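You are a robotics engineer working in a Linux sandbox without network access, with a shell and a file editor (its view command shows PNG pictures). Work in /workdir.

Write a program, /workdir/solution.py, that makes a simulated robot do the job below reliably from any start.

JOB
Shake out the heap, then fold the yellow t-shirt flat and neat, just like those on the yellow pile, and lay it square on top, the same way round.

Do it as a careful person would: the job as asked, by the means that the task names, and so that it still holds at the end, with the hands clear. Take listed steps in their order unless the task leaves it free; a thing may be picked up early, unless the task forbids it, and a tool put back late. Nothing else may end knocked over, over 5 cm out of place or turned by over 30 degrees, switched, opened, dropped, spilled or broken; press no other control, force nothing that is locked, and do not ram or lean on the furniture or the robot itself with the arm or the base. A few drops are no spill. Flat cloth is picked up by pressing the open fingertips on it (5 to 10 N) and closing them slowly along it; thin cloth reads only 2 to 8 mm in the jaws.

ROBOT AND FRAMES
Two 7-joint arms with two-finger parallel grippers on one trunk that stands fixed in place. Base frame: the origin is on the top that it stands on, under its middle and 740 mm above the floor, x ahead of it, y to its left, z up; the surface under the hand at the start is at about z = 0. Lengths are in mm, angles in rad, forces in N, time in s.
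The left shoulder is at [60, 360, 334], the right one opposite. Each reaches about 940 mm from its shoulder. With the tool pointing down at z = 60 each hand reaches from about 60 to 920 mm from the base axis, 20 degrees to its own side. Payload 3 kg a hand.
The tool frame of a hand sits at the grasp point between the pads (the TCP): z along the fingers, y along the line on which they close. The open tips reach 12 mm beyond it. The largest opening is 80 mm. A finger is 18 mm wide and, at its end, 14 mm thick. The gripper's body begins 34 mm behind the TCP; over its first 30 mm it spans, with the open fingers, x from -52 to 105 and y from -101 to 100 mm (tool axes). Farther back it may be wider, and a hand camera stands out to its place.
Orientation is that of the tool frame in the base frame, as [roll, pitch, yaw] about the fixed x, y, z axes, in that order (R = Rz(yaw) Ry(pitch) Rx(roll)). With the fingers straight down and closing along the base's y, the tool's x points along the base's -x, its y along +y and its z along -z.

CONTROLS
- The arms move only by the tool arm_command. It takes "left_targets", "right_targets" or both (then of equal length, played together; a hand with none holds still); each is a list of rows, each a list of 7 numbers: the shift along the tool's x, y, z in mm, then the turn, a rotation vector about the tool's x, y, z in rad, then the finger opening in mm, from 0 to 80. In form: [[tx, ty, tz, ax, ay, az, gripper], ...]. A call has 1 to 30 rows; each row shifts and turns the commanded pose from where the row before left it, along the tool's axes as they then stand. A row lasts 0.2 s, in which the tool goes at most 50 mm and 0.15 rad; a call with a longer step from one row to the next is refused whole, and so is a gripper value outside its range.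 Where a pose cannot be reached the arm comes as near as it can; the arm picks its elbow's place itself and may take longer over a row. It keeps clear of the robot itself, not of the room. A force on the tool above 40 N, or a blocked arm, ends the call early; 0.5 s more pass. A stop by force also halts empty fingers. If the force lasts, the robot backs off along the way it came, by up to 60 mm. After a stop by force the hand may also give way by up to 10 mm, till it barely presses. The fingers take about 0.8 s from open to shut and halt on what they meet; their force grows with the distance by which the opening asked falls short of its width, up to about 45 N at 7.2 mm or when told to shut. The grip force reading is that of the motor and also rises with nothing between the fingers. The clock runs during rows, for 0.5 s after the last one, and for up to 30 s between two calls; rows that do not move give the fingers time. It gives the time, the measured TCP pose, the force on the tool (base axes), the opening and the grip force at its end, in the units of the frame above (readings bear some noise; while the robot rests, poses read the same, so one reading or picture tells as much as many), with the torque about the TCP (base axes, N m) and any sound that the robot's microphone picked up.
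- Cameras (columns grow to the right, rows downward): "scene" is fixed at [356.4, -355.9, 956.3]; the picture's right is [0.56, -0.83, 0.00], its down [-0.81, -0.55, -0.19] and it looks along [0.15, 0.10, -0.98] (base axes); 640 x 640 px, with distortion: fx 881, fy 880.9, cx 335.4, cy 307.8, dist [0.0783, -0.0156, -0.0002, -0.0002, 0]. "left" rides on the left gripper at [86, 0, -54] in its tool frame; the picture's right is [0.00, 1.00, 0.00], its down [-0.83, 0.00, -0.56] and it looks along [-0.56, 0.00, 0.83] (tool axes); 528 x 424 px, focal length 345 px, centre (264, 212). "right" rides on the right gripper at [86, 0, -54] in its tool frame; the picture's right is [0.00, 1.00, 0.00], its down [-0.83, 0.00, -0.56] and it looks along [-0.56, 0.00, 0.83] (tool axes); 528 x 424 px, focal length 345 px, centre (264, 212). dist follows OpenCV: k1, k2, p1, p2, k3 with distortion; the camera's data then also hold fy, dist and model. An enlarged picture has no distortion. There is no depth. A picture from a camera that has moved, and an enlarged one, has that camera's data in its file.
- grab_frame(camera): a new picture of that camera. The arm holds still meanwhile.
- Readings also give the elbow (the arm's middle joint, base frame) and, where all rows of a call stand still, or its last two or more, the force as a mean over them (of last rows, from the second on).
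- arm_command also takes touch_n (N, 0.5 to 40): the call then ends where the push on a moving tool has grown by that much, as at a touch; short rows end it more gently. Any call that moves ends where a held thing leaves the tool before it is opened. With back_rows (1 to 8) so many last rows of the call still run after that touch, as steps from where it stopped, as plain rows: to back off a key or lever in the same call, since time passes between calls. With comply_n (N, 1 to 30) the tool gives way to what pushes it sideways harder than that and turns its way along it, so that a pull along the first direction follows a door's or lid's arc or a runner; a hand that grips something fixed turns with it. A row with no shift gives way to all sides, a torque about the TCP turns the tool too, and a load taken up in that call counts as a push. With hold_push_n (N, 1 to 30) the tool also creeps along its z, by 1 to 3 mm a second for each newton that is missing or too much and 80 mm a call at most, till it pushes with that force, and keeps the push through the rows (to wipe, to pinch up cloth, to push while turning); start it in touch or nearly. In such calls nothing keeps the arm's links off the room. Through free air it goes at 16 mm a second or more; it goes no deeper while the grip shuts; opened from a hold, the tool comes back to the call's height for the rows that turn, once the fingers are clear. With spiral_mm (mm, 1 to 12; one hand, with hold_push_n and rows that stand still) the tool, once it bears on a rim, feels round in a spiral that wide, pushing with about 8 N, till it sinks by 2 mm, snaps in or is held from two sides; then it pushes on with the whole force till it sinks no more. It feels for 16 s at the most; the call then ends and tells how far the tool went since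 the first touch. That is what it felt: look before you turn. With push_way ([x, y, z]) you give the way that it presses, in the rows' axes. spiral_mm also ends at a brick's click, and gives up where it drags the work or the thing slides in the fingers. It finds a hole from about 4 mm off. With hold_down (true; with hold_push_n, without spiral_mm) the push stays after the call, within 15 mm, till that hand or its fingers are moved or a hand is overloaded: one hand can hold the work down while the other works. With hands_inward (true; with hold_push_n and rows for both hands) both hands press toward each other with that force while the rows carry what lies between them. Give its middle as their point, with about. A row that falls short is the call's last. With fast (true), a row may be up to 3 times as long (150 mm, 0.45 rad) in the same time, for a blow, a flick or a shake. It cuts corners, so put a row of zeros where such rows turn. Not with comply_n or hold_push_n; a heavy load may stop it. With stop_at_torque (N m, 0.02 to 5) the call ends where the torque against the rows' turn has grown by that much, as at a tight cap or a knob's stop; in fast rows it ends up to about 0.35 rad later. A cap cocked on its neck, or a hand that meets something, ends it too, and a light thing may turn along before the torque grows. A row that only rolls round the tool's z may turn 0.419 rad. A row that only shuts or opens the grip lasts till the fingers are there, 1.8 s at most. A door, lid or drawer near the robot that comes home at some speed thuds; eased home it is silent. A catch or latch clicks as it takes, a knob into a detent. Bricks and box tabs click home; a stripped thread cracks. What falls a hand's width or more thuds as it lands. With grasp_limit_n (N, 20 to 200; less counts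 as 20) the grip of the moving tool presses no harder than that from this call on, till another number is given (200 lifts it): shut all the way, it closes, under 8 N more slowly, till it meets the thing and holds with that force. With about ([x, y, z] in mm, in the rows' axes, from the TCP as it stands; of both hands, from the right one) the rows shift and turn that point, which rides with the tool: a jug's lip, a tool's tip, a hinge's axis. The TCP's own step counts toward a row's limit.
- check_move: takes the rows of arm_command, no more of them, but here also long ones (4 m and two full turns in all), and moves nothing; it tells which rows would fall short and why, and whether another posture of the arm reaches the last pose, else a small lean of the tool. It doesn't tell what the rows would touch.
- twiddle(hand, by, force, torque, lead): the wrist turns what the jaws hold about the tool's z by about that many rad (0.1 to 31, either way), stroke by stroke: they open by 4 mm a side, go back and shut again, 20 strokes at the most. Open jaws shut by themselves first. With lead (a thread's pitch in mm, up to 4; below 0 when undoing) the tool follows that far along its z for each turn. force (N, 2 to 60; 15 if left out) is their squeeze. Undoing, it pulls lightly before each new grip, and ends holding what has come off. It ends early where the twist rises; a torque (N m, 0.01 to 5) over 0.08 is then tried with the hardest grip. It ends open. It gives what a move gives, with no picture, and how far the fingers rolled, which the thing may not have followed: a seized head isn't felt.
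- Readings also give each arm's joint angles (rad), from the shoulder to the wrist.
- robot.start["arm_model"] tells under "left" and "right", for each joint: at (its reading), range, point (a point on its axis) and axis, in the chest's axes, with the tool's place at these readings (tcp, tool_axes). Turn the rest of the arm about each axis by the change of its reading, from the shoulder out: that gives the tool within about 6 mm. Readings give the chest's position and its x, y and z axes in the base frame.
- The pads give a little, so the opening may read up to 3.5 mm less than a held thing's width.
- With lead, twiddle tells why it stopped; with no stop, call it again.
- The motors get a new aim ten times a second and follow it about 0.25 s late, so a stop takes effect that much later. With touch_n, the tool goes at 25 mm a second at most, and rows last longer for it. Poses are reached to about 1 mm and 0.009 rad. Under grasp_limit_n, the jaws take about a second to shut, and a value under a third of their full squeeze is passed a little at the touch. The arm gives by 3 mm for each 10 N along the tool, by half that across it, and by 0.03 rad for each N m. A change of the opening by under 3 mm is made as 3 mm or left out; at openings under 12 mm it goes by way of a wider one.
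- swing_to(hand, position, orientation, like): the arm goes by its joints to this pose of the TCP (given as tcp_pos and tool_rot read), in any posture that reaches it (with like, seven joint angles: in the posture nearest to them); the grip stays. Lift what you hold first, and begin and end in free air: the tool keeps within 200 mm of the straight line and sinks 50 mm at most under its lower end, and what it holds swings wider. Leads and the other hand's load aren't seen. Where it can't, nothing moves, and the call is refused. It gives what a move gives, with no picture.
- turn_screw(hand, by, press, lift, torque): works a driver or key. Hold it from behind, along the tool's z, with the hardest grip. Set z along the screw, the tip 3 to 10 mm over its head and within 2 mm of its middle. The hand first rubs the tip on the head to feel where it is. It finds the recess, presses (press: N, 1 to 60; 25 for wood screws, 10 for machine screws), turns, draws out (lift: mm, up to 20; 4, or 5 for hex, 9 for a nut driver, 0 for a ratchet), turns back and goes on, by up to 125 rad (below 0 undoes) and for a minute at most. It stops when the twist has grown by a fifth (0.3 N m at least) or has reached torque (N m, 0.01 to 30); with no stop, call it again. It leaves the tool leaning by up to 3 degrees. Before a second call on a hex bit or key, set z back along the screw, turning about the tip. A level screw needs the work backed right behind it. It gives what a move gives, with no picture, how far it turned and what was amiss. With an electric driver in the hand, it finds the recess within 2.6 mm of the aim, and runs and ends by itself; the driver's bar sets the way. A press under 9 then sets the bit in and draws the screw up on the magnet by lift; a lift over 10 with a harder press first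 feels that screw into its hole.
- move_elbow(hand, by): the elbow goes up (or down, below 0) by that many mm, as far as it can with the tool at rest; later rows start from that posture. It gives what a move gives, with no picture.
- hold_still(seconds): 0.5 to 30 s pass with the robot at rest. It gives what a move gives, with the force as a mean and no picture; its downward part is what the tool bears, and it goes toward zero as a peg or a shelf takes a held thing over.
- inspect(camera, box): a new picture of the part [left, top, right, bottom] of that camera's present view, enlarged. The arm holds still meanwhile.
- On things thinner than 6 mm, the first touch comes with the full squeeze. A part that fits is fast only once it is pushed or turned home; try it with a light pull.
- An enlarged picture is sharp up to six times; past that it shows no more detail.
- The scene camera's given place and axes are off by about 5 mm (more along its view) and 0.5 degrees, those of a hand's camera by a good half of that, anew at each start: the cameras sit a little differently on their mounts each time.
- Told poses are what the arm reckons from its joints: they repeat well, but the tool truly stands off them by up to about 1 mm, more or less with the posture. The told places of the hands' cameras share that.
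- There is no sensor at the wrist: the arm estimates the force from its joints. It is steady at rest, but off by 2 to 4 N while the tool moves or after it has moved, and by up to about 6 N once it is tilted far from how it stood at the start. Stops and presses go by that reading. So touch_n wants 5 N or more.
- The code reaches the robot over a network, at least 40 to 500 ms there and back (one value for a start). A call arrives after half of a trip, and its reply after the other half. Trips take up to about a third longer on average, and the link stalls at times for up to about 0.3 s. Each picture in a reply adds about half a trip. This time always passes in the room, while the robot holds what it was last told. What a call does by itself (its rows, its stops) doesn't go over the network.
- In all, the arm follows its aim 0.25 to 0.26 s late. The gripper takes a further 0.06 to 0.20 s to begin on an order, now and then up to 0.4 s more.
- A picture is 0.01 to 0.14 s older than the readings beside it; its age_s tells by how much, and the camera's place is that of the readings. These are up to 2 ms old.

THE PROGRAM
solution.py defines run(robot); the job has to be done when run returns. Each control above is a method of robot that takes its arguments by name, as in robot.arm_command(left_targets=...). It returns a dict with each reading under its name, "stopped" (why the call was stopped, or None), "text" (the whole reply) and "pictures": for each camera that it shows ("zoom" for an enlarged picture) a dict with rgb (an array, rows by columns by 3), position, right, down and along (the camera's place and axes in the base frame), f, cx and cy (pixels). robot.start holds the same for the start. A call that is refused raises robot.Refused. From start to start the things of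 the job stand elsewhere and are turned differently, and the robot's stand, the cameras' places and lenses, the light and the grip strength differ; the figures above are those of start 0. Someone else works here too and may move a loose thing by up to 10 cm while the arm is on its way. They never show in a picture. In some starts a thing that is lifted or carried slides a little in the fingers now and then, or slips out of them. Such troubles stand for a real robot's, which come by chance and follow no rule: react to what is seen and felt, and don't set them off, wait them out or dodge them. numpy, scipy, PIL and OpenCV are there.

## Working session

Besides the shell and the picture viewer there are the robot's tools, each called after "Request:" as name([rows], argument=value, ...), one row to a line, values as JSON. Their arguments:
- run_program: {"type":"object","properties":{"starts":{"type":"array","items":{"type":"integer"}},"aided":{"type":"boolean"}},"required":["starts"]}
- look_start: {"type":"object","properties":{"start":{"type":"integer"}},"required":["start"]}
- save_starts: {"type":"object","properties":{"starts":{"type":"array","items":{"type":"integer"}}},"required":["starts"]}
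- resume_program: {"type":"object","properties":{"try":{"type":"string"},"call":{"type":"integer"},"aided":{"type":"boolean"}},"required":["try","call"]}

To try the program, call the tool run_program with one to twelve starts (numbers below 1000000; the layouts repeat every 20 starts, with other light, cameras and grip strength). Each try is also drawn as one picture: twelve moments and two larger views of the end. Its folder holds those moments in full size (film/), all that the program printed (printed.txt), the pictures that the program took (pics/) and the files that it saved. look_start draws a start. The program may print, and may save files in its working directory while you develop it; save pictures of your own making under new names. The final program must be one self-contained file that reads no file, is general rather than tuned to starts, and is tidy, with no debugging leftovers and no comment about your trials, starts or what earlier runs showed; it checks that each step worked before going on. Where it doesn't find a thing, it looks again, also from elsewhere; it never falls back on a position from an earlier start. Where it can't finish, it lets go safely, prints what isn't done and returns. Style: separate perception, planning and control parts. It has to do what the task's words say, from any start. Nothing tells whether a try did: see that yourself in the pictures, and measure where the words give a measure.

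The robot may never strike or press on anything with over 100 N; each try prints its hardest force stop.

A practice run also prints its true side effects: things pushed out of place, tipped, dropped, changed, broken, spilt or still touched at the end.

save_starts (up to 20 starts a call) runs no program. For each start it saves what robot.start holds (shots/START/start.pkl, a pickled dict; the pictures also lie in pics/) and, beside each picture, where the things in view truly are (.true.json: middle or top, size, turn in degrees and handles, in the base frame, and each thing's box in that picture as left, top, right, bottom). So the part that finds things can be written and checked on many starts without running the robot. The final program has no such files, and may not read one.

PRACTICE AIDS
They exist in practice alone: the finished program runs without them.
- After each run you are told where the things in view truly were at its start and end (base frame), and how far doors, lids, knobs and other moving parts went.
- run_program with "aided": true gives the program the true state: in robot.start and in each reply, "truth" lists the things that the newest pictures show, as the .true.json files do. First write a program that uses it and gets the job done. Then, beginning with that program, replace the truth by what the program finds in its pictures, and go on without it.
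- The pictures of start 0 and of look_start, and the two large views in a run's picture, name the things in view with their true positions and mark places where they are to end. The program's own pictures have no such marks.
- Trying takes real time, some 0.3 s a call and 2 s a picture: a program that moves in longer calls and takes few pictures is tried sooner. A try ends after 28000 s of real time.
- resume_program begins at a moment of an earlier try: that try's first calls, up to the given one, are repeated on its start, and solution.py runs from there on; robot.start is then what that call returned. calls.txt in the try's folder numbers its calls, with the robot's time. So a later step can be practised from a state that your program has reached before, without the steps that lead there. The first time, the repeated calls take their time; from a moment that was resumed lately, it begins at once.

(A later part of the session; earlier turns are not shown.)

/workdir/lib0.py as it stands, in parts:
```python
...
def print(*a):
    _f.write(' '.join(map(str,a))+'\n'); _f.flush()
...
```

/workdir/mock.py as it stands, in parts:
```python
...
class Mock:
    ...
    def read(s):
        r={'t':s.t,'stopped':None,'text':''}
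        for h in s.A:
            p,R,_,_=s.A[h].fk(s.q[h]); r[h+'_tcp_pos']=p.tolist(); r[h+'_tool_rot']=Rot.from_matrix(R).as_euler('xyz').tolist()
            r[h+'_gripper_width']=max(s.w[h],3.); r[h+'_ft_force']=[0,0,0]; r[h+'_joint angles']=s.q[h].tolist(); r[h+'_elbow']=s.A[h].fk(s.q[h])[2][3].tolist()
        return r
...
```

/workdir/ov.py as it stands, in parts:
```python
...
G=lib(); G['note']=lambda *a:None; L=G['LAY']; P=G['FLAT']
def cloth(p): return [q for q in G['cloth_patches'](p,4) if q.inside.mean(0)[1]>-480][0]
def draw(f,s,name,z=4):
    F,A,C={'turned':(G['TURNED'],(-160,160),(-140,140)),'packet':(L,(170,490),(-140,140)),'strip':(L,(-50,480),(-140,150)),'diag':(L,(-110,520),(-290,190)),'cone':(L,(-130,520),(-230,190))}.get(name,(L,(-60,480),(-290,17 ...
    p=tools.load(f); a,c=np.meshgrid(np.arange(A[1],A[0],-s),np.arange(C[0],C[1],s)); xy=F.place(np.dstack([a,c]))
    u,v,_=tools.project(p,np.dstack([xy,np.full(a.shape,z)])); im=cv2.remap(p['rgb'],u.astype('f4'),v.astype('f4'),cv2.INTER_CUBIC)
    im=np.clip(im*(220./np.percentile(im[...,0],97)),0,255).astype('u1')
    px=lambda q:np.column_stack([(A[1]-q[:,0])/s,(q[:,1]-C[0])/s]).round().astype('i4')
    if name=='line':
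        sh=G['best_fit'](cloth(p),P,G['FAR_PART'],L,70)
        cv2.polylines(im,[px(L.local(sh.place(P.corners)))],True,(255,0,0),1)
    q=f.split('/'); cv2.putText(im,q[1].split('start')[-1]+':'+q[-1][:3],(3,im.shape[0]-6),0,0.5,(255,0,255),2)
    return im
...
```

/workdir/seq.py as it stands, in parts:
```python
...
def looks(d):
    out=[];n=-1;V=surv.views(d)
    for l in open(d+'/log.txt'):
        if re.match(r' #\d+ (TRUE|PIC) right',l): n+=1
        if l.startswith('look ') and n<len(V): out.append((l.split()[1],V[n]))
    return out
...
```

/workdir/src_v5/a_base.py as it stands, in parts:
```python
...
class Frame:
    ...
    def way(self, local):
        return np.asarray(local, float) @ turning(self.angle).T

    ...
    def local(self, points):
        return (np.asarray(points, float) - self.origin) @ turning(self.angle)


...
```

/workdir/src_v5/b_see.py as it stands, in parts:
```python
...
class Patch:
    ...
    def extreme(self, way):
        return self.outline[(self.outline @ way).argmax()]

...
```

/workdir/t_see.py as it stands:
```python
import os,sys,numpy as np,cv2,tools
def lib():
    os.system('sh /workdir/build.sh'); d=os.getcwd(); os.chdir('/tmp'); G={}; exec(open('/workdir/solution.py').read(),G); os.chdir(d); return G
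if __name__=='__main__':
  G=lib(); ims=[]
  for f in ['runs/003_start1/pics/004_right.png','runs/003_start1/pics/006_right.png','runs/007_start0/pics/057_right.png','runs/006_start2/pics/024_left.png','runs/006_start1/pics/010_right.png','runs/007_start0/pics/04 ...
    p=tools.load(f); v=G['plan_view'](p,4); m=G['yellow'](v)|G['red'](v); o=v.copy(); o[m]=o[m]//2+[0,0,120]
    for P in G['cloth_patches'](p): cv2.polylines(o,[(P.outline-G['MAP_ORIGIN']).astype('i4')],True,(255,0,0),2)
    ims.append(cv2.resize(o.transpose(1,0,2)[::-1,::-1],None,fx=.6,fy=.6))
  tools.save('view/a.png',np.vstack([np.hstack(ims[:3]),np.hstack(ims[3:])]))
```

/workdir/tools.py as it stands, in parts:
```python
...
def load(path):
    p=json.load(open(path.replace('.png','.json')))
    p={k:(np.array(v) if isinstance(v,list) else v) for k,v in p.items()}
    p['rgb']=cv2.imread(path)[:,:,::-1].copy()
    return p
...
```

Request:
resume_program(try="017_start21", call=66, aided=true)

```text
start 21: the program ran to its end; ended at 262 s after 18 calls; force stops 0; side effects: none; picture: runs/019_start21/film.png
truly, at the start (base frame, mm): yellow t-shirt middle [307.0, -355.0, 35.0], its own corners (two of the hem, then the upper outer ends) [[263.0, -348.0, 1.0], [313.0, -328.0, 2.0], [423.0, -345.0, 1.0], [268.0, -413.0, 1.0]], the middle of its top edge [337.0, -355.0, 56.0], 18% lying open; caddy leaflet middle [624.0, 35.0, 133.0], turned -90.0 degrees; checked cloth middle [545.0, -604.0, 18.0], its own corners [[558.0, -573.0, 1.0], [454.0, -569.0, 37.0], [487.0, -541.0, 25.0], [600.0, -737.0, 6.0]], 30% lying open; folded yellow t-shirt middle [241.0, -606.0, 31.0], turned -86.0 degrees; folded yellow t-shirt middle [254.0, -600.0, 10.0], turned -89.0 degrees
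truly, at the end (base frame, mm): yellow t-shirt middle [385.0, -236.0, 13.0], its own corners (two of the hem, then the upper outer ends) [[370.0, -137.0, 4.0], [496.0, -285.0, 9.0], [414.0, -157.0, 12.0], [405.0, -214.0, 6.0]], the middle of its top edge [485.0, -156.0, 2.0], 34% lying open; caddy leaflet middle [624.0, 35.0, 133.0], turned -90.0 degrees
EXC Setback('the packet is not neat')
```

```bash
cd /workdir; ls runs | tail -2
```

```text
018_start21
019_start21
```

```bash
cd /workdir; cut -c1-220 runs/019_start21/log.txt | grep -E "PUSH|packet|look|t=" | head -30; python3 - <<'E'
import re
s=open('ov.py').read()
s=s.replace("'turned':(G['TURNED'],(-160,160),(-140,140))","'turned':(G['TURNED'],(-50,270),(-140,140))")
open('ov.py','w').write(s)
E
cat seq.py | head -20; python3 ov.py 2 0.6 019:21:packet,turned
```

```text
 #1 t=208.8/1  r[250 -550 381] w79.4 F[-2, -1, 0] q3=-0.6 e[-87 -439 615] 
 #2 t=213.3/8 swing_to l[480 229 421] w79.9 F[2, 0, -1] q3=0.0 e[22 370 658] r[250 -550 381] w79.4 F[-2, -1, 0] q3=-0.6 e[-86 -439 615] 
 #4 t=216.7/15  r[430 -240 500] w79.4 F[-2, 0, -1] q3=-0.2 e[100 -360 658] 
 #5 t=218.3/17 swing_to l[480 229 420] w79.9 F[1, 0, 1] q3=0.0 e[22 370 658] r[430 -240 500] w79.4 F[-1, -1, 1] q3=0.1 e[97 -347 658] 
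look packet 45017
packet [262 -139] 123 size 232 206 out 4.13 full 0.94
 #7 t=226.2/39  l[395 -175 22] w45.8 F[0, 0, 1] q3=0.4 e[275 177 498] r[254 -270 23] w45.6 F[-1, 1, 1] q3=0.2 e[198 -317 627] 
 #8 t=227.8/55 PUSH l[394 -176 19.60] w45.8 F[1, 0, 6] q3=0.4 e[275 175 497] r[253 -270 21] w45.4 F[1, -1, 6] q3=0.2 e[201 -317 625] 
 #9 t=234.2/108 PUSH l[394 -176 19.20] w7.7 F[0, -1, 6] q3=0.4 e[275 175 496] r[253 -270 21] w4.3 F[-1, 0, 7] q3=0.2 e[201 -317 626] 
 #10 t=243.7/189  l[420 -114 190] w6.7 F[1, 1, 2] q3=0.3 e[169 247 620] r[520 -256 189] w4.1 F[1, 1, -1] q3=-0.1 e[127 -346 653] 
 #11 t=246.6/218  l[270 -218 28] w6.7 F[1, 1, 0] q3=-0.1 e[94 91 517] r[369 -360 29] w3.8 F[0, 0, -1] q3=-0.1 e[208 -353 625] 
 #12 t=248.9/235  l[250 -232 122] w25.7 F[2, 2, 0] q3=-0.5 e[31 131 565] r[349 -374 122] w25.9 F[-1, 0, -1] q3=-0.1 e[85 -368 660] 
 #13 t=253.9/242  l[480 230 421] w79.9 F[0, 0, 1] q3=-0.9 e[109 535 605] r[250 -550 380] w79.4 F[-2, -1, 1] q3=0.1 e[-26 -295 642] 
 #14 t=256.7/245 swing_to l[480 230 421] w79.9 F[1, 2, 2] q3=0.0 e[22 371 658] r[250 -550 380] w79.4 F[-2, 0, 0] q3=0.1 e[-26 -295 642] 
 #16 t=260.1/251  r[431 -240 500] w79.4 F[-1, -2, 0] q3=0.5 e[94 -327 657] 
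 #17 t=261.8/253 swing_to l[480 230 421] w79.9 F[-1, 2, 0] q3=0.0 e[22 371 658] r[430 -240 500] w79.4 F[-2, 0, 1] q3=0.1 e[97 -347 658] 
look turned 51327
packet [397 -234] 37 size 250 225 out 14.35 full 0.91
    raise Setback("the packet is not neat")
<run_path>.Setback: the packet is not neat
"""seq.py run names scale last starts...: plan views of the surveys with these names"""
import sys,re,surv,tools,numpy as np,cv2
def looks(d):
    out=[];n=-1;V=surv.views(d)
    for l in open(d+'/log.txt'):
        if re.match(r' #\d+ (TRUE|PIC) right',l): n+=1
        if l.startswith('look ') and n<len(V): out.append((l.split()[1],V[n]))
    return out
if __name__=='__main__':
    run,names,s=sys.argv[1],sys.argv[2].split(','),float(sys.argv[3]); last=int(sys.argv[4])
    rows=[]
    for k in sys.argv[5:]:
        d=f'runs/{run}_start{k}'
        rows.append([surv.pv(f,s,box=(90,650,-500,110)) for name,f in looks(d) if name in names][-last:])
    surv.sheet(rows)
```

View /workdir/view/a.png

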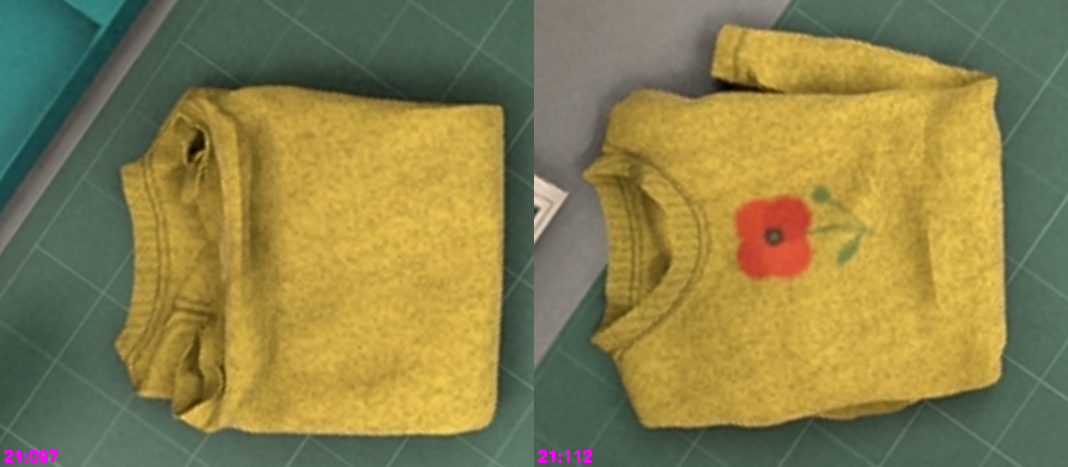

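View /workdir/runs/019_start21/film.png

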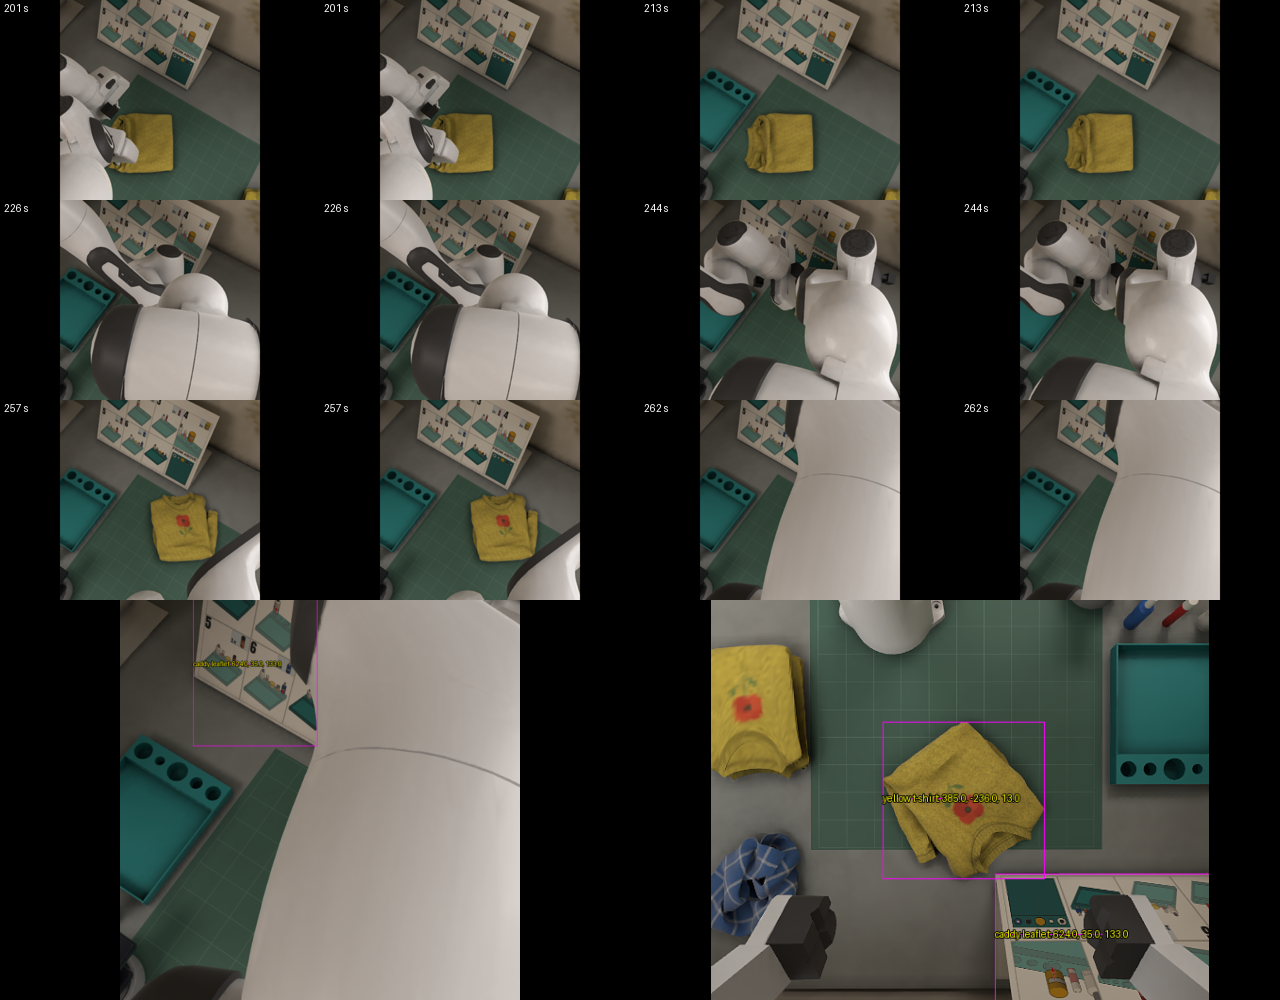

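```bash
cd /workdir; cat x/reach.py | head -40; cut -c1-260 runs/016_start1/log.txt | head -40; cat runs/016_start1/printed.txt | cut -c1-300 | head -40; python3 -c "
import kin; print(kin.Rr.lim.round(2))"
```

```text
def run(robot):
    job = Job(robot); arms = job.arms
    job.move(dict({h: moved(p, z=max(0, 370 - p[2])) for h, p in arms.poses().items()}, speed=500))
    job.view_from(SURVEY)
    free = job.plan.leant
    for centre, head in (((102, -556), 11), ((137, -583), 0), ((200, -560), -10), ((250, -600), 5)):
        for turn in (90, -90):
            job.plan.leant = free
            note('CASE', centre, head, turn)
            try:
                grip = pose((290, -160), 60, 125 - turn)
                job.move(*job.plan.route("right", arms.pose("right"), moved(grip, z=240), open=0))
                job.plan.leant = lambda track, hands, exact: {h: track[h] for h in hands}
                job.move(dict(right=grip))
                ahead = direction(head); end = np.array(centre) - ahead * 84
                def over(back, height, roll=0, **o):
                    return dict(right=pose(end + ahead * back, 42 + height, head + turn, 0, -roll * np.sign(turn)), **o)
                hang = moved(grip, -70, 110, 240)
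                job.move(dict(right=hang), *[dict(l, speed=300) for l in job.plan.route("right", hang, over(200, 260)["right"])])
                for leg in (over(195, 200), over(140, 160, 5), over(90, 120, 12), over(45, 80, 20), over(0, 30, 25), over(-25, 60, 25), over(-25, 160, 0)):
                    job.move(dict(leg, speed=150))
                    note('    q', arms.readings['right_joint angles'])
            except Setback as e:
                note('SETBACK', str(e)[:200])
            job.plan.leant = free
            try:
                here = arms.pose("right"); arms.readings = robot.swing_to(hand="right", position=SURVEY[:3].tolist(), like=POSTURES["right"], orientation=Rotation.from_matrix(tool_axes(SURVEY)).as_euler("xyz").tolist())
                arms.angles["right"] = SURVEY[3:]; arms._read_angles()
            except robot.Refused as e:
                note('REFUSED', str(e)[:200])
                job.view_from(SURVEY)
  plan 1 strain [0.00 0.00 0.00 0.00 0.00 0.00 0.00] at 0 lean [0.00 0.00]
 #1 t=0.8/0  l[558 -46 370] w80.0 F[1, -2, 2] q3=0.1 e[190 260 616] r[434 -516 370] w80.0 F[0, -1, 1] q3=0.0 e[-2.10 -333 654] 
  plan 7 strain [0.00 0.00 0.00 0.00 0.00 0.00 0.00] at 0 lean [0.00 0.00]
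 #2 t=2.8/2  l[480 230 420] w80.0 F[0, -2, 2] q3=-0.1 e[24 382 658] r[430 -240 500] w80.0 F[-1, -1, 1] q3=0.4 e[94 -336 658] 
 #3 TRUE right [[263 -348 1.00] [313 -328 2.00] [423 -345 1.00] [268 -413 1.00]] [337 -355 56] 0.18 117 box [[214 -354 7.00] [298 -459 7.00] [427 -349 11.00] [336 -249 2.00]]
CASE [102 -556] 11 90
  plan 5 strain [0.00 0.00 0.00 0.00] at 0 lean [0.00]
 #4 t=4.5/5  r[290 -160 299] w0.0 F[1, -1, 1] q3=0.5 e[-133 -364 597] 
 #5 t=6.8/7  r[290 -160 61] w0.0 F[2, -2, 0] q3=0.6 e[159 -317 642] 
 #6 t=12.3/12  r[216 -534 301] w0.0 F[0, 0, 0] q3=-0.5 e[-208 -307 514] 
 #7 t=14.1/14  r[210 -534 242] w0.0 F[0, -1, -1] q3=-1.0 e[-253 -437 385] 
    q [0.03 -1.56 -0.97 3.03 -0.98 1.62 -1.82]
 #8 t=14.9/15  r[203 -538 237] w0.0 F[0, 0, 0] q3=-1.1 e[-253 -453 326]  right hand out of reach, approached as far as the arm can: row 1 (row 1: joint 2, 4 at its end (1 is at the shoulder); short by 13.0 mm and 0.017 rad)
SETBACK the right hand fell short
 #9 t=18.5/18 swing_to l[480 230 420] w80.0 F[1, 0, 2] q3=-0.1 e[24 382 658] r[430 -240 500] w0.0 F[0, -2, 1] q3=0.0 e[96 -349 658] 
CASE [102 -556] 11 -90
  plan 15 strain [0.00 0.00 0.00 0.00] at 0 lean [0.00]
 #10 t=22.1/23  r[290 -160 299] w0.0 F[2, -2, 1] q3=-0.3 e[-8.00 -520 611] 
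 #11 t=24.0/25  r[290 -161 61] w0.0 F[0, -1, 0] q3=-0.4 e[125 -278 643] 
 #12 t=30.8/32  r[332 -338 302] w0.0 F[1, -1, 0] q3=0.1 e[-139 -343 592] 
 #13 t=34.0/36  r[216 -533 303] w0.0 F[1, 1, 1] q3=-0.1 e[-138 -211 547] 
 #14 t=35.5/37  r[210 -535 242] w0.0 F[2, 0, 0] q3=-1.0 e[-253 -435 390] 
    q [0.02 -1.54 -0.97 3.03 -0.97 1.61 1.31]
 #15 t=36.4/38  r[203 -538 237] w0.0 F[2, -2, 0] q3=-1.1 e[-253 -453 329]  right hand out of reach, approached as far as the arm can: row 1 (row 1: joint 2, 4 at its end (1 is at the shoulder); short by 12.0 mm and 0.017 rad)
SETBACK the right hand fell short
 #16 t=40.0/42 swing_to l[480 230 420] w80.0 F[2, -1, 2] q3=-0.1 e[24 382 658] r[430 -240 500] w0.0 F[0, -2, 1] q3=0.1 e[97 -347 658] 
CASE [137 -583] 0 90
  plan 5 strain [0.00 0.00 0.00 0.00] at 0 lean [0.00]
 #17 t=41.5/43  r[290 -160 300] w0.0 F[0, -1, -1] q3=0.3 e[-102 -413 612] 
 #18 t=43.5/46  r[290 -158 60] w0.0 F[0, 0, 0] q3=0.3 e[148 -302 643] 
 #19 t=47.8/50  r[254 -584 300] w0.0 F[1, 0, 0] q3=-0.7 e[-184 -393 549] 
 #20 t=48.7/52  r[248 -583 242] w0.0 F[2, -1, 1] q3=-0.8 e[-176 -395 557] 
    q [-0.11 -0.98 -0.84 2.92 -0.74 1.14 -1.87]
 #21 t=51.8/54  r[193 -584 201] w0.0 F[1, 0, 0] q3=1.1 e[242 -111 440] 
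    q [-1.96 -1.35 1.11 3.04 1.18 1.42 -3.45]
 #22 t=52.8/55  r[183 -584 193] w0.0 F[1, -2, 1] q3=1.3 e[298 -137 312]  right hand out of reach, approached as far as the arm can: row 1 (row 1: joint 2, 4 at its end (1 is at the shoulder); short by 9.0 mm and 0.017 rad)
SETBACK the right hand fell short
 #23 t=58.7/60 swing_to l[480 230 420] w80.0 F[1, 2, 1] q3=-0.1 e[24 381 658] r[431 -241 500] w0.0 F[0, -2, 0] q3=0.2 e[97 -345 658] 
CASE [137 -583] 0 -90
  plan 15 strain [0.00 0.00 0.00 0.00] at 0 lean [0.00]
[[-2.86  2.86]
 [-1.73  1.73]
 [-2.86  2.86]
 [ 0.1   3.04]
 [-2.86  2.86]
 [-0.58  3.12]
 [-3.65  2.08]]
```

```bash
cd /workdir; python3 ov.py 8 3.3 017:14:cone,diag:0:16 017:17:cone,diag 017:22:cone,diag:4; for k in 14 17 22; do grep -E "^(look|length|diag)" runs/017_start$k/log.txt | awk '/^look/{printf "| %s ",substr($2,1,1)} /^length/{printf "%s ",$2} /^diag/{printf "(%s %s %s) ",$2,$(NF-1),$NF}'; echo; done
```

```text
| h | c 289 | c 471 | d (-1 0.48 0.60) (1 0.23 0.00) | c 352 | c 438 | c 487 | d (-1 0.38 0.42) (1 0.65 0.29) | c 420 | c 459 | d (-1 0.40 0.49) (1 0.28 0.39) | c 440 | c 373 | c 434 | c 503 | d (-1 0.84 0.91) | l | l | h | c 489 
| h | c 463 | d (-1 0.38 0.36) (1 0.33 0.24) | c 398 | c 370 | c 475 | d (-1 0.52 0.76) | l | l | l | h | c 498 | d (-1 0.35 0.42) (1 0.91 0.83) | c 483 | d (-1 0.42 0.67) (1 0.24 0.43) | c 495 | d (-1 0.47 0.35) (1 0.40 0.81) | c 484 | d (-1 0.43 0.58) (1 0.36 0.40) 
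| h | c 487 | d (-1 0.34 0.48) (1 0.85 0.80) | c 511 | d (-1 0.85 0.75) | l | l | l | l | h | h | c 447 | c 483 | d (-1 0.46 0.59) (1 0.23 0.00) | c 500 | d (-1 0.40 0.49) (1 0.23 0.00) | c 508 | d (-1 0.24 0.48) (1 0.30 0.00) | c 506 | d (-1 0.30 0.00) (1 0.30 0.00) 
```

View /workdir/view/a.png

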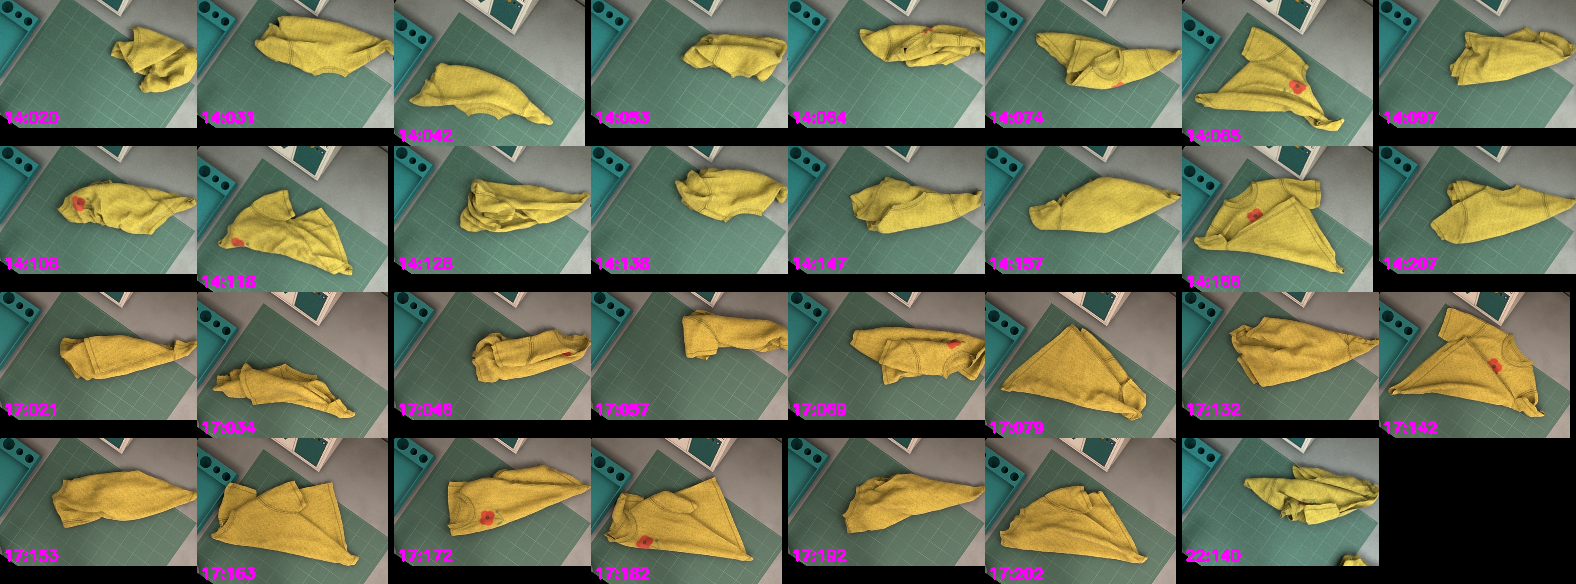

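```bash
cd /workdir; python3 ov.py 8 3.2 017:12,13,15,16,18,19,20,21,22,24:diag
```

```text
(no output)
```

View /workdir/view/a.png

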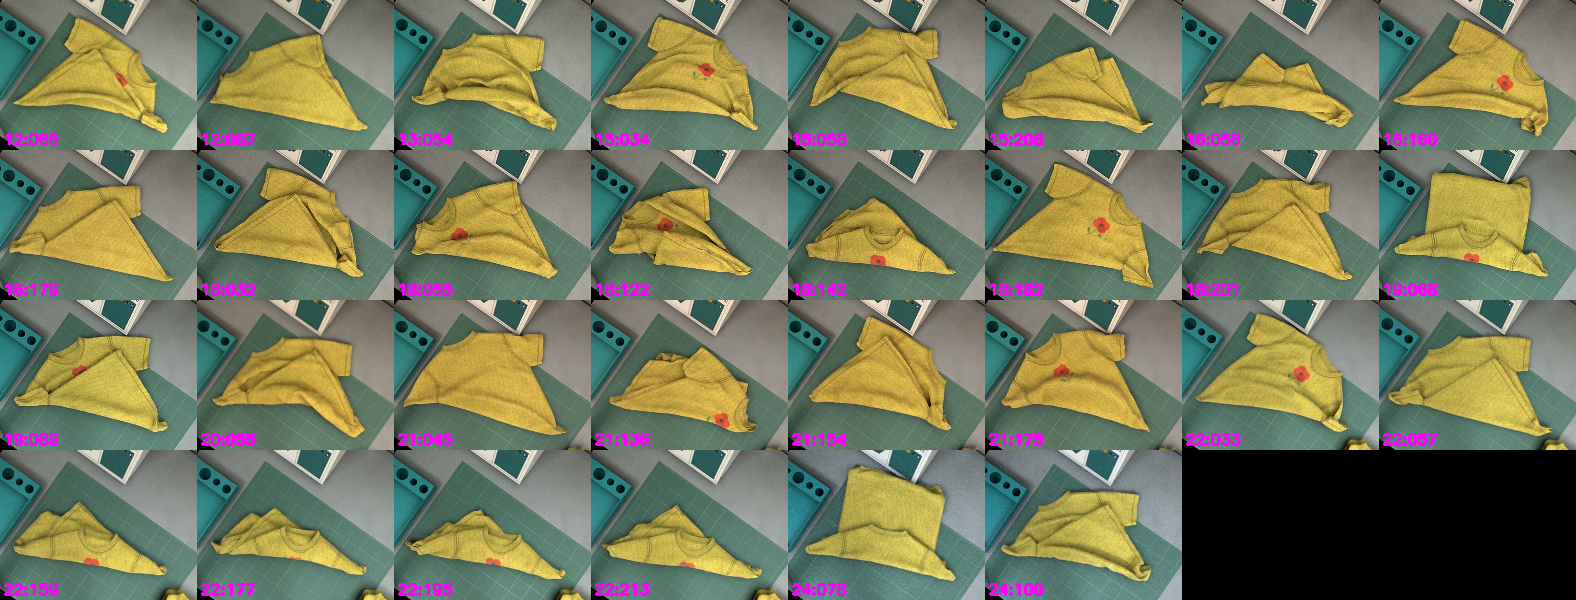

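```bash
cd /workdir; cat > t_line.py <<'E'
import sys,glob,numpy as np,tools,seq,ov
G=ov.G; L=G['LAY']; P=G['FLAT']
BODY=(P.across<60)&((P.along<200)|(P.across>-75))
for run in sys.argv[1:]:
  for d in sorted(glob.glob(f'runs/{run}_start*'),key=lambda d:int(d.split('start')[-1])):
    for n,f in seq.looks(d):
        tag=d.split('start')[-1]+':'+f.split('/')[-1][:3]
        if n=='diag':
            c=ov.cloth(tools.load(f)); l,r=c.extreme(G['direction'](115)),c.extreme(G['direction'](-65)); o=[]
            G['note']=lambda *a:o.append('%.2f/%.2f a%.0f'%(a[-2],a[-1],a[3])) if a[0]=='diag' else None
            G['diagonal_shirt'](c,r,l,-1); G['diagonal_shirt'](c,l,r,1); print('D',tag,*o,c.area//1000)
        if n=='line':
            c=ov.cloth(tools.load(f)); s=G['best_fit'](c,P,G['FAR_PART'],L,70)
            if s.quality<0.5: continue
            tip=s.local(c.extreme(s.way((0.35,-1))))-(331,-247); hem=s.local(c.extreme(s.way((-1,-1))))-(0,-150)
            try: e=[G['outermost'](s,c,(0,1),a-12,a+12)[1] for a in (30,380)]
            except Exception: e=[0,0]
            print('L',tag,'q%.2f body %.2f'%(s.quality,s.matches[BODY].mean()),'tip',tip.round(),'hem',hem.round(),'fold',np.round(e))
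E
python3 t_line.py 017 > /tmp/o.txt; grep ^D /tmp/o.txt | paste - - | cut -c1-120; grep ^L /tmp/o.txt
```

```text
D 12:066 0.35/0.55 a31 0.83/0.76 a-20 81	D 12:087 0.66/0.85 a78 0.36/0.41 a-11 84
D 13:054 0.82/0.89 a59 0.31/0.43 a-31 79	D 14:042 0.48/0.60 a85 0.23/0.00 a-4 49
D 14:085 0.38/0.42 a60 0.65/0.29 a-21 68	D 14:118 0.40/0.49 a58 0.28/0.39 a-2 65
D 14:166 0.84/0.91 a67 0.33/0.42 a-24 90	D 15:034 0.37/0.26 a44 0.91/0.88 a-12 93
D 15:058 0.72/0.75 a62 0.33/0.45 a3 87	D 15:208 0.44/0.82 a67 0.41/0.57 a-19 74
D 16:056 0.44/0.72 a81 0.21/0.00 a-18 53	D 16:160 0.35/0.41 a68 0.91/0.84 a-20 88
D 16:179 0.81/0.62 a69 0.34/0.41 a-23 90	D 17:034 0.38/0.36 a79 0.33/0.24 a-47 44
D 17:079 0.52/0.76 a77 0.55/0.86 a-16 80	D 17:142 0.35/0.42 a73 0.91/0.83 a-16 94
D 17:163 0.42/0.67 a59 0.24/0.43 a-19 91	D 17:182 0.47/0.35 a78 0.40/0.81 a-39 84
D 17:202 0.43/0.58 a68 0.36/0.40 a-15 76	D 18:032 0.36/0.31 a47 0.88/0.89 a-18 88
D 18:055 0.64/0.86 a78 0.40/0.78 a-36 82	D 18:122 0.67/0.55 a78 0.29/0.00 a-40 72
D 18:142 0.56/0.73 a81 0.28/0.00 a-13 60	D 18:182 0.37/0.22 a45 0.93/0.85 a-17 100
D 18:201 0.77/0.87 a62 0.37/0.31 a4 91	D 19:068 0.52/0.31 a63 0.50/0.46 a-1 96
D 19:089 0.87/0.89 a63 0.33/0.25 a2 88	D 20:055 0.79/0.85 a60 0.36/0.26 a-2 81
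D 21:045 0.80/0.66 a62 0.38/0.27 a-0 102	D 21:136 0.30/0.60 a49 0.41/0.67 a-13 73
D 21:154 0.38/0.44 a67 0.83/0.82 a-21 84	D 21:175 0.78/0.88 a66 0.34/0.53 a8 89
D 22:033 0.34/0.48 a73 0.85/0.80 a-19 95	D 22:057 0.84/0.74 a60 0.34/0.44 a-30 97
D 22:159 0.46/0.59 a86 0.23/0.00 a-7 54	D 22:177 0.40/0.49 a82 0.23/0.00 a-16 44
D 22:195 0.24/0.48 a73 0.30/0.00 a-28 47	D 22:213 0.30/0.00 a83 0.30/0.00 a-26 51
D 24:078 0.44/0.07 a58 0.56/0.47 a-9 98	D 24:100 0.79/0.84 a62 0.33/0.26 a-6 80
L 12:099 q0.91 body 0.91 tip [-6. 10.] hem [4. 8.] fold [141. 101.]
L 12:109 q0.90 body 0.93 tip [-14.  12.] hem [-3.  1.] fold [104.  92.]
L 13:067 q0.72 body 0.59 tip [-8.  7.] hem [ 4. 25.] fold [97. 65.]
L 13:078 q0.79 body 0.92 tip [-30.  21.] hem [-4. -1.] fold [111.  81.]
L 14:177 q0.59 body 0.35 tip [4. 7.] hem [99. 24.] fold [101.  83.]
L 15:070 q0.78 body 0.75 tip [-3. 14.] hem [-4. 11.] fold [103.  73.]
L 15:082 q0.90 body 0.93 tip [-20.  15.] hem [-1.  3.] fold [115.  99.]
L 15:092 q0.90 body 0.94 tip [-18.  16.] hem [-2.  5.] fold [102.  90.]
L 15:102 q0.66 body 0.51 tip [-15.   9.] hem [ 72. -62.] fold [81. 79.]
L 16:081 q0.77 body 0.68 tip [-3.  7.] hem [-3. 13.] fold [110.  33.]
L 16:091 q0.87 body 0.91 tip [-26.  14.] hem [4. 7.] fold [109.  91.]
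L 16:103 q0.78 body 0.91 tip [-25.  17.] hem [-0. -3.] fold [108.  85.]
L 16:200 q0.51 body 0.61 tip [28. 59.] hem [ 3. 14.] fold [155. -11.]
L 17:102 q0.62 body 0.58 tip [7. 9.] hem [-1. 23.] fold [101. -16.]
L 18:068 q0.87 body 0.93 tip [-26.  22.] hem [-2.  8.] fold [142. 103.]
L 18:078 q0.91 body 0.95 tip [-20.  15.] hem [-3.  4.] fold [109.  92.]
L 18:089 q0.68 body 0.59 tip [ 0. 27.] hem [ 60. -52.] fold [99. 85.]
L 19:102 q0.55 body 0.39 tip [12. 28.] hem [73. 35.] fold [128.  90.]
L 19:112 q0.63 body 0.42 tip [-6.  6.] hem [32. 11.] fold [-8. 94.]
L 19:122 q0.66 body 0.46 tip [-2.  9.] hem [70. 15.] fold [ 68. 101.]
L 19:132 q0.61 body 0.40 tip [-9.  6.] hem [30. 38.] fold [ 5. 97.]
L 19:141 q0.62 body 0.41 tip [-9. 10.] hem [98. 13.] fold [48. 93.]
L 20:068 q0.57 body 0.33 tip [-6.  4.] hem [40. 72.] fold [154.  84.]
L 20:079 q0.58 body 0.48 tip [-27.  17.] hem [54. -7.] fold [129.  88.]
L 20:090 q0.61 body 0.59 tip [-22.  13.] hem [27.  1.] fold [58. 83.]
L 20:101 q0.63 body 0.85 tip [-49.  22.] hem [32. -2.] fold [83. 70.]
L 20:112 q0.68 body 0.91 tip [-40.  24.] hem [1. 8.] fold [80. 63.]
L 20:122 q0.55 body 0.88 tip [-83.  36.] hem [5. 0.] fold [106.  66.]
L 20:131 q0.62 body 0.93 tip [-45.  41.] hem [-3.  6.] fold [107.  77.]
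L 21:057 q0.86 body 0.89 tip [ 2. 21.] hem [-4.  9.] fold [153.  81.]
L 21:069 q0.86 body 0.86 tip [-10.  13.] hem [-6.  6.] fold [107.  94.]
L 21:186 q0.90 body 0.94 tip [-13.  17.] hem [-6.  5.] fold [136.  80.]
L 21:196 q0.83 body 0.86 tip [-15.  14.] hem [-4.  6.] fold [112.  81.]
L 21:205 q0.79 body 0.91 tip [-30.  23.] hem [-5.  3.] fold [109.  84.]
L 22:070 q0.63 body 0.65 tip [ 2. 40.] hem [-3. 15.] fold [91. 93.]
L 22:082 q0.74 body 0.76 tip [-24.  32.] hem [ 51. -20.] fold [132. 113.]
L 22:092 q0.84 body 0.84 tip [-9. 15.] hem [-4. 14.] fold [125.  97.]
L 22:102 q0.68 body 0.56 tip [-18.  11.] hem [ 70. -55.] fold [93. 89.]
L 24:111 q0.60 body 0.37 tip [3. 4.] hem [12. 65.] fold [122.  77.]
L 24:121 q0.82 body 0.77 tip [-12.  11.] hem [ 1. 16.] fold [111.  82.]
L 24:130 q0.90 body 0.92 tip [-14.  11.] hem [-2.  6.] fold [93. 82.]
L 24:140 q0.73 body 0.94 tip [-44.  26.] hem [-1.  4.] fold [95. 71.]
L 24:149 q0.77 body 0.89 tip [-26.  17.] hem [-2.  7.] fold [101.  75.]
```

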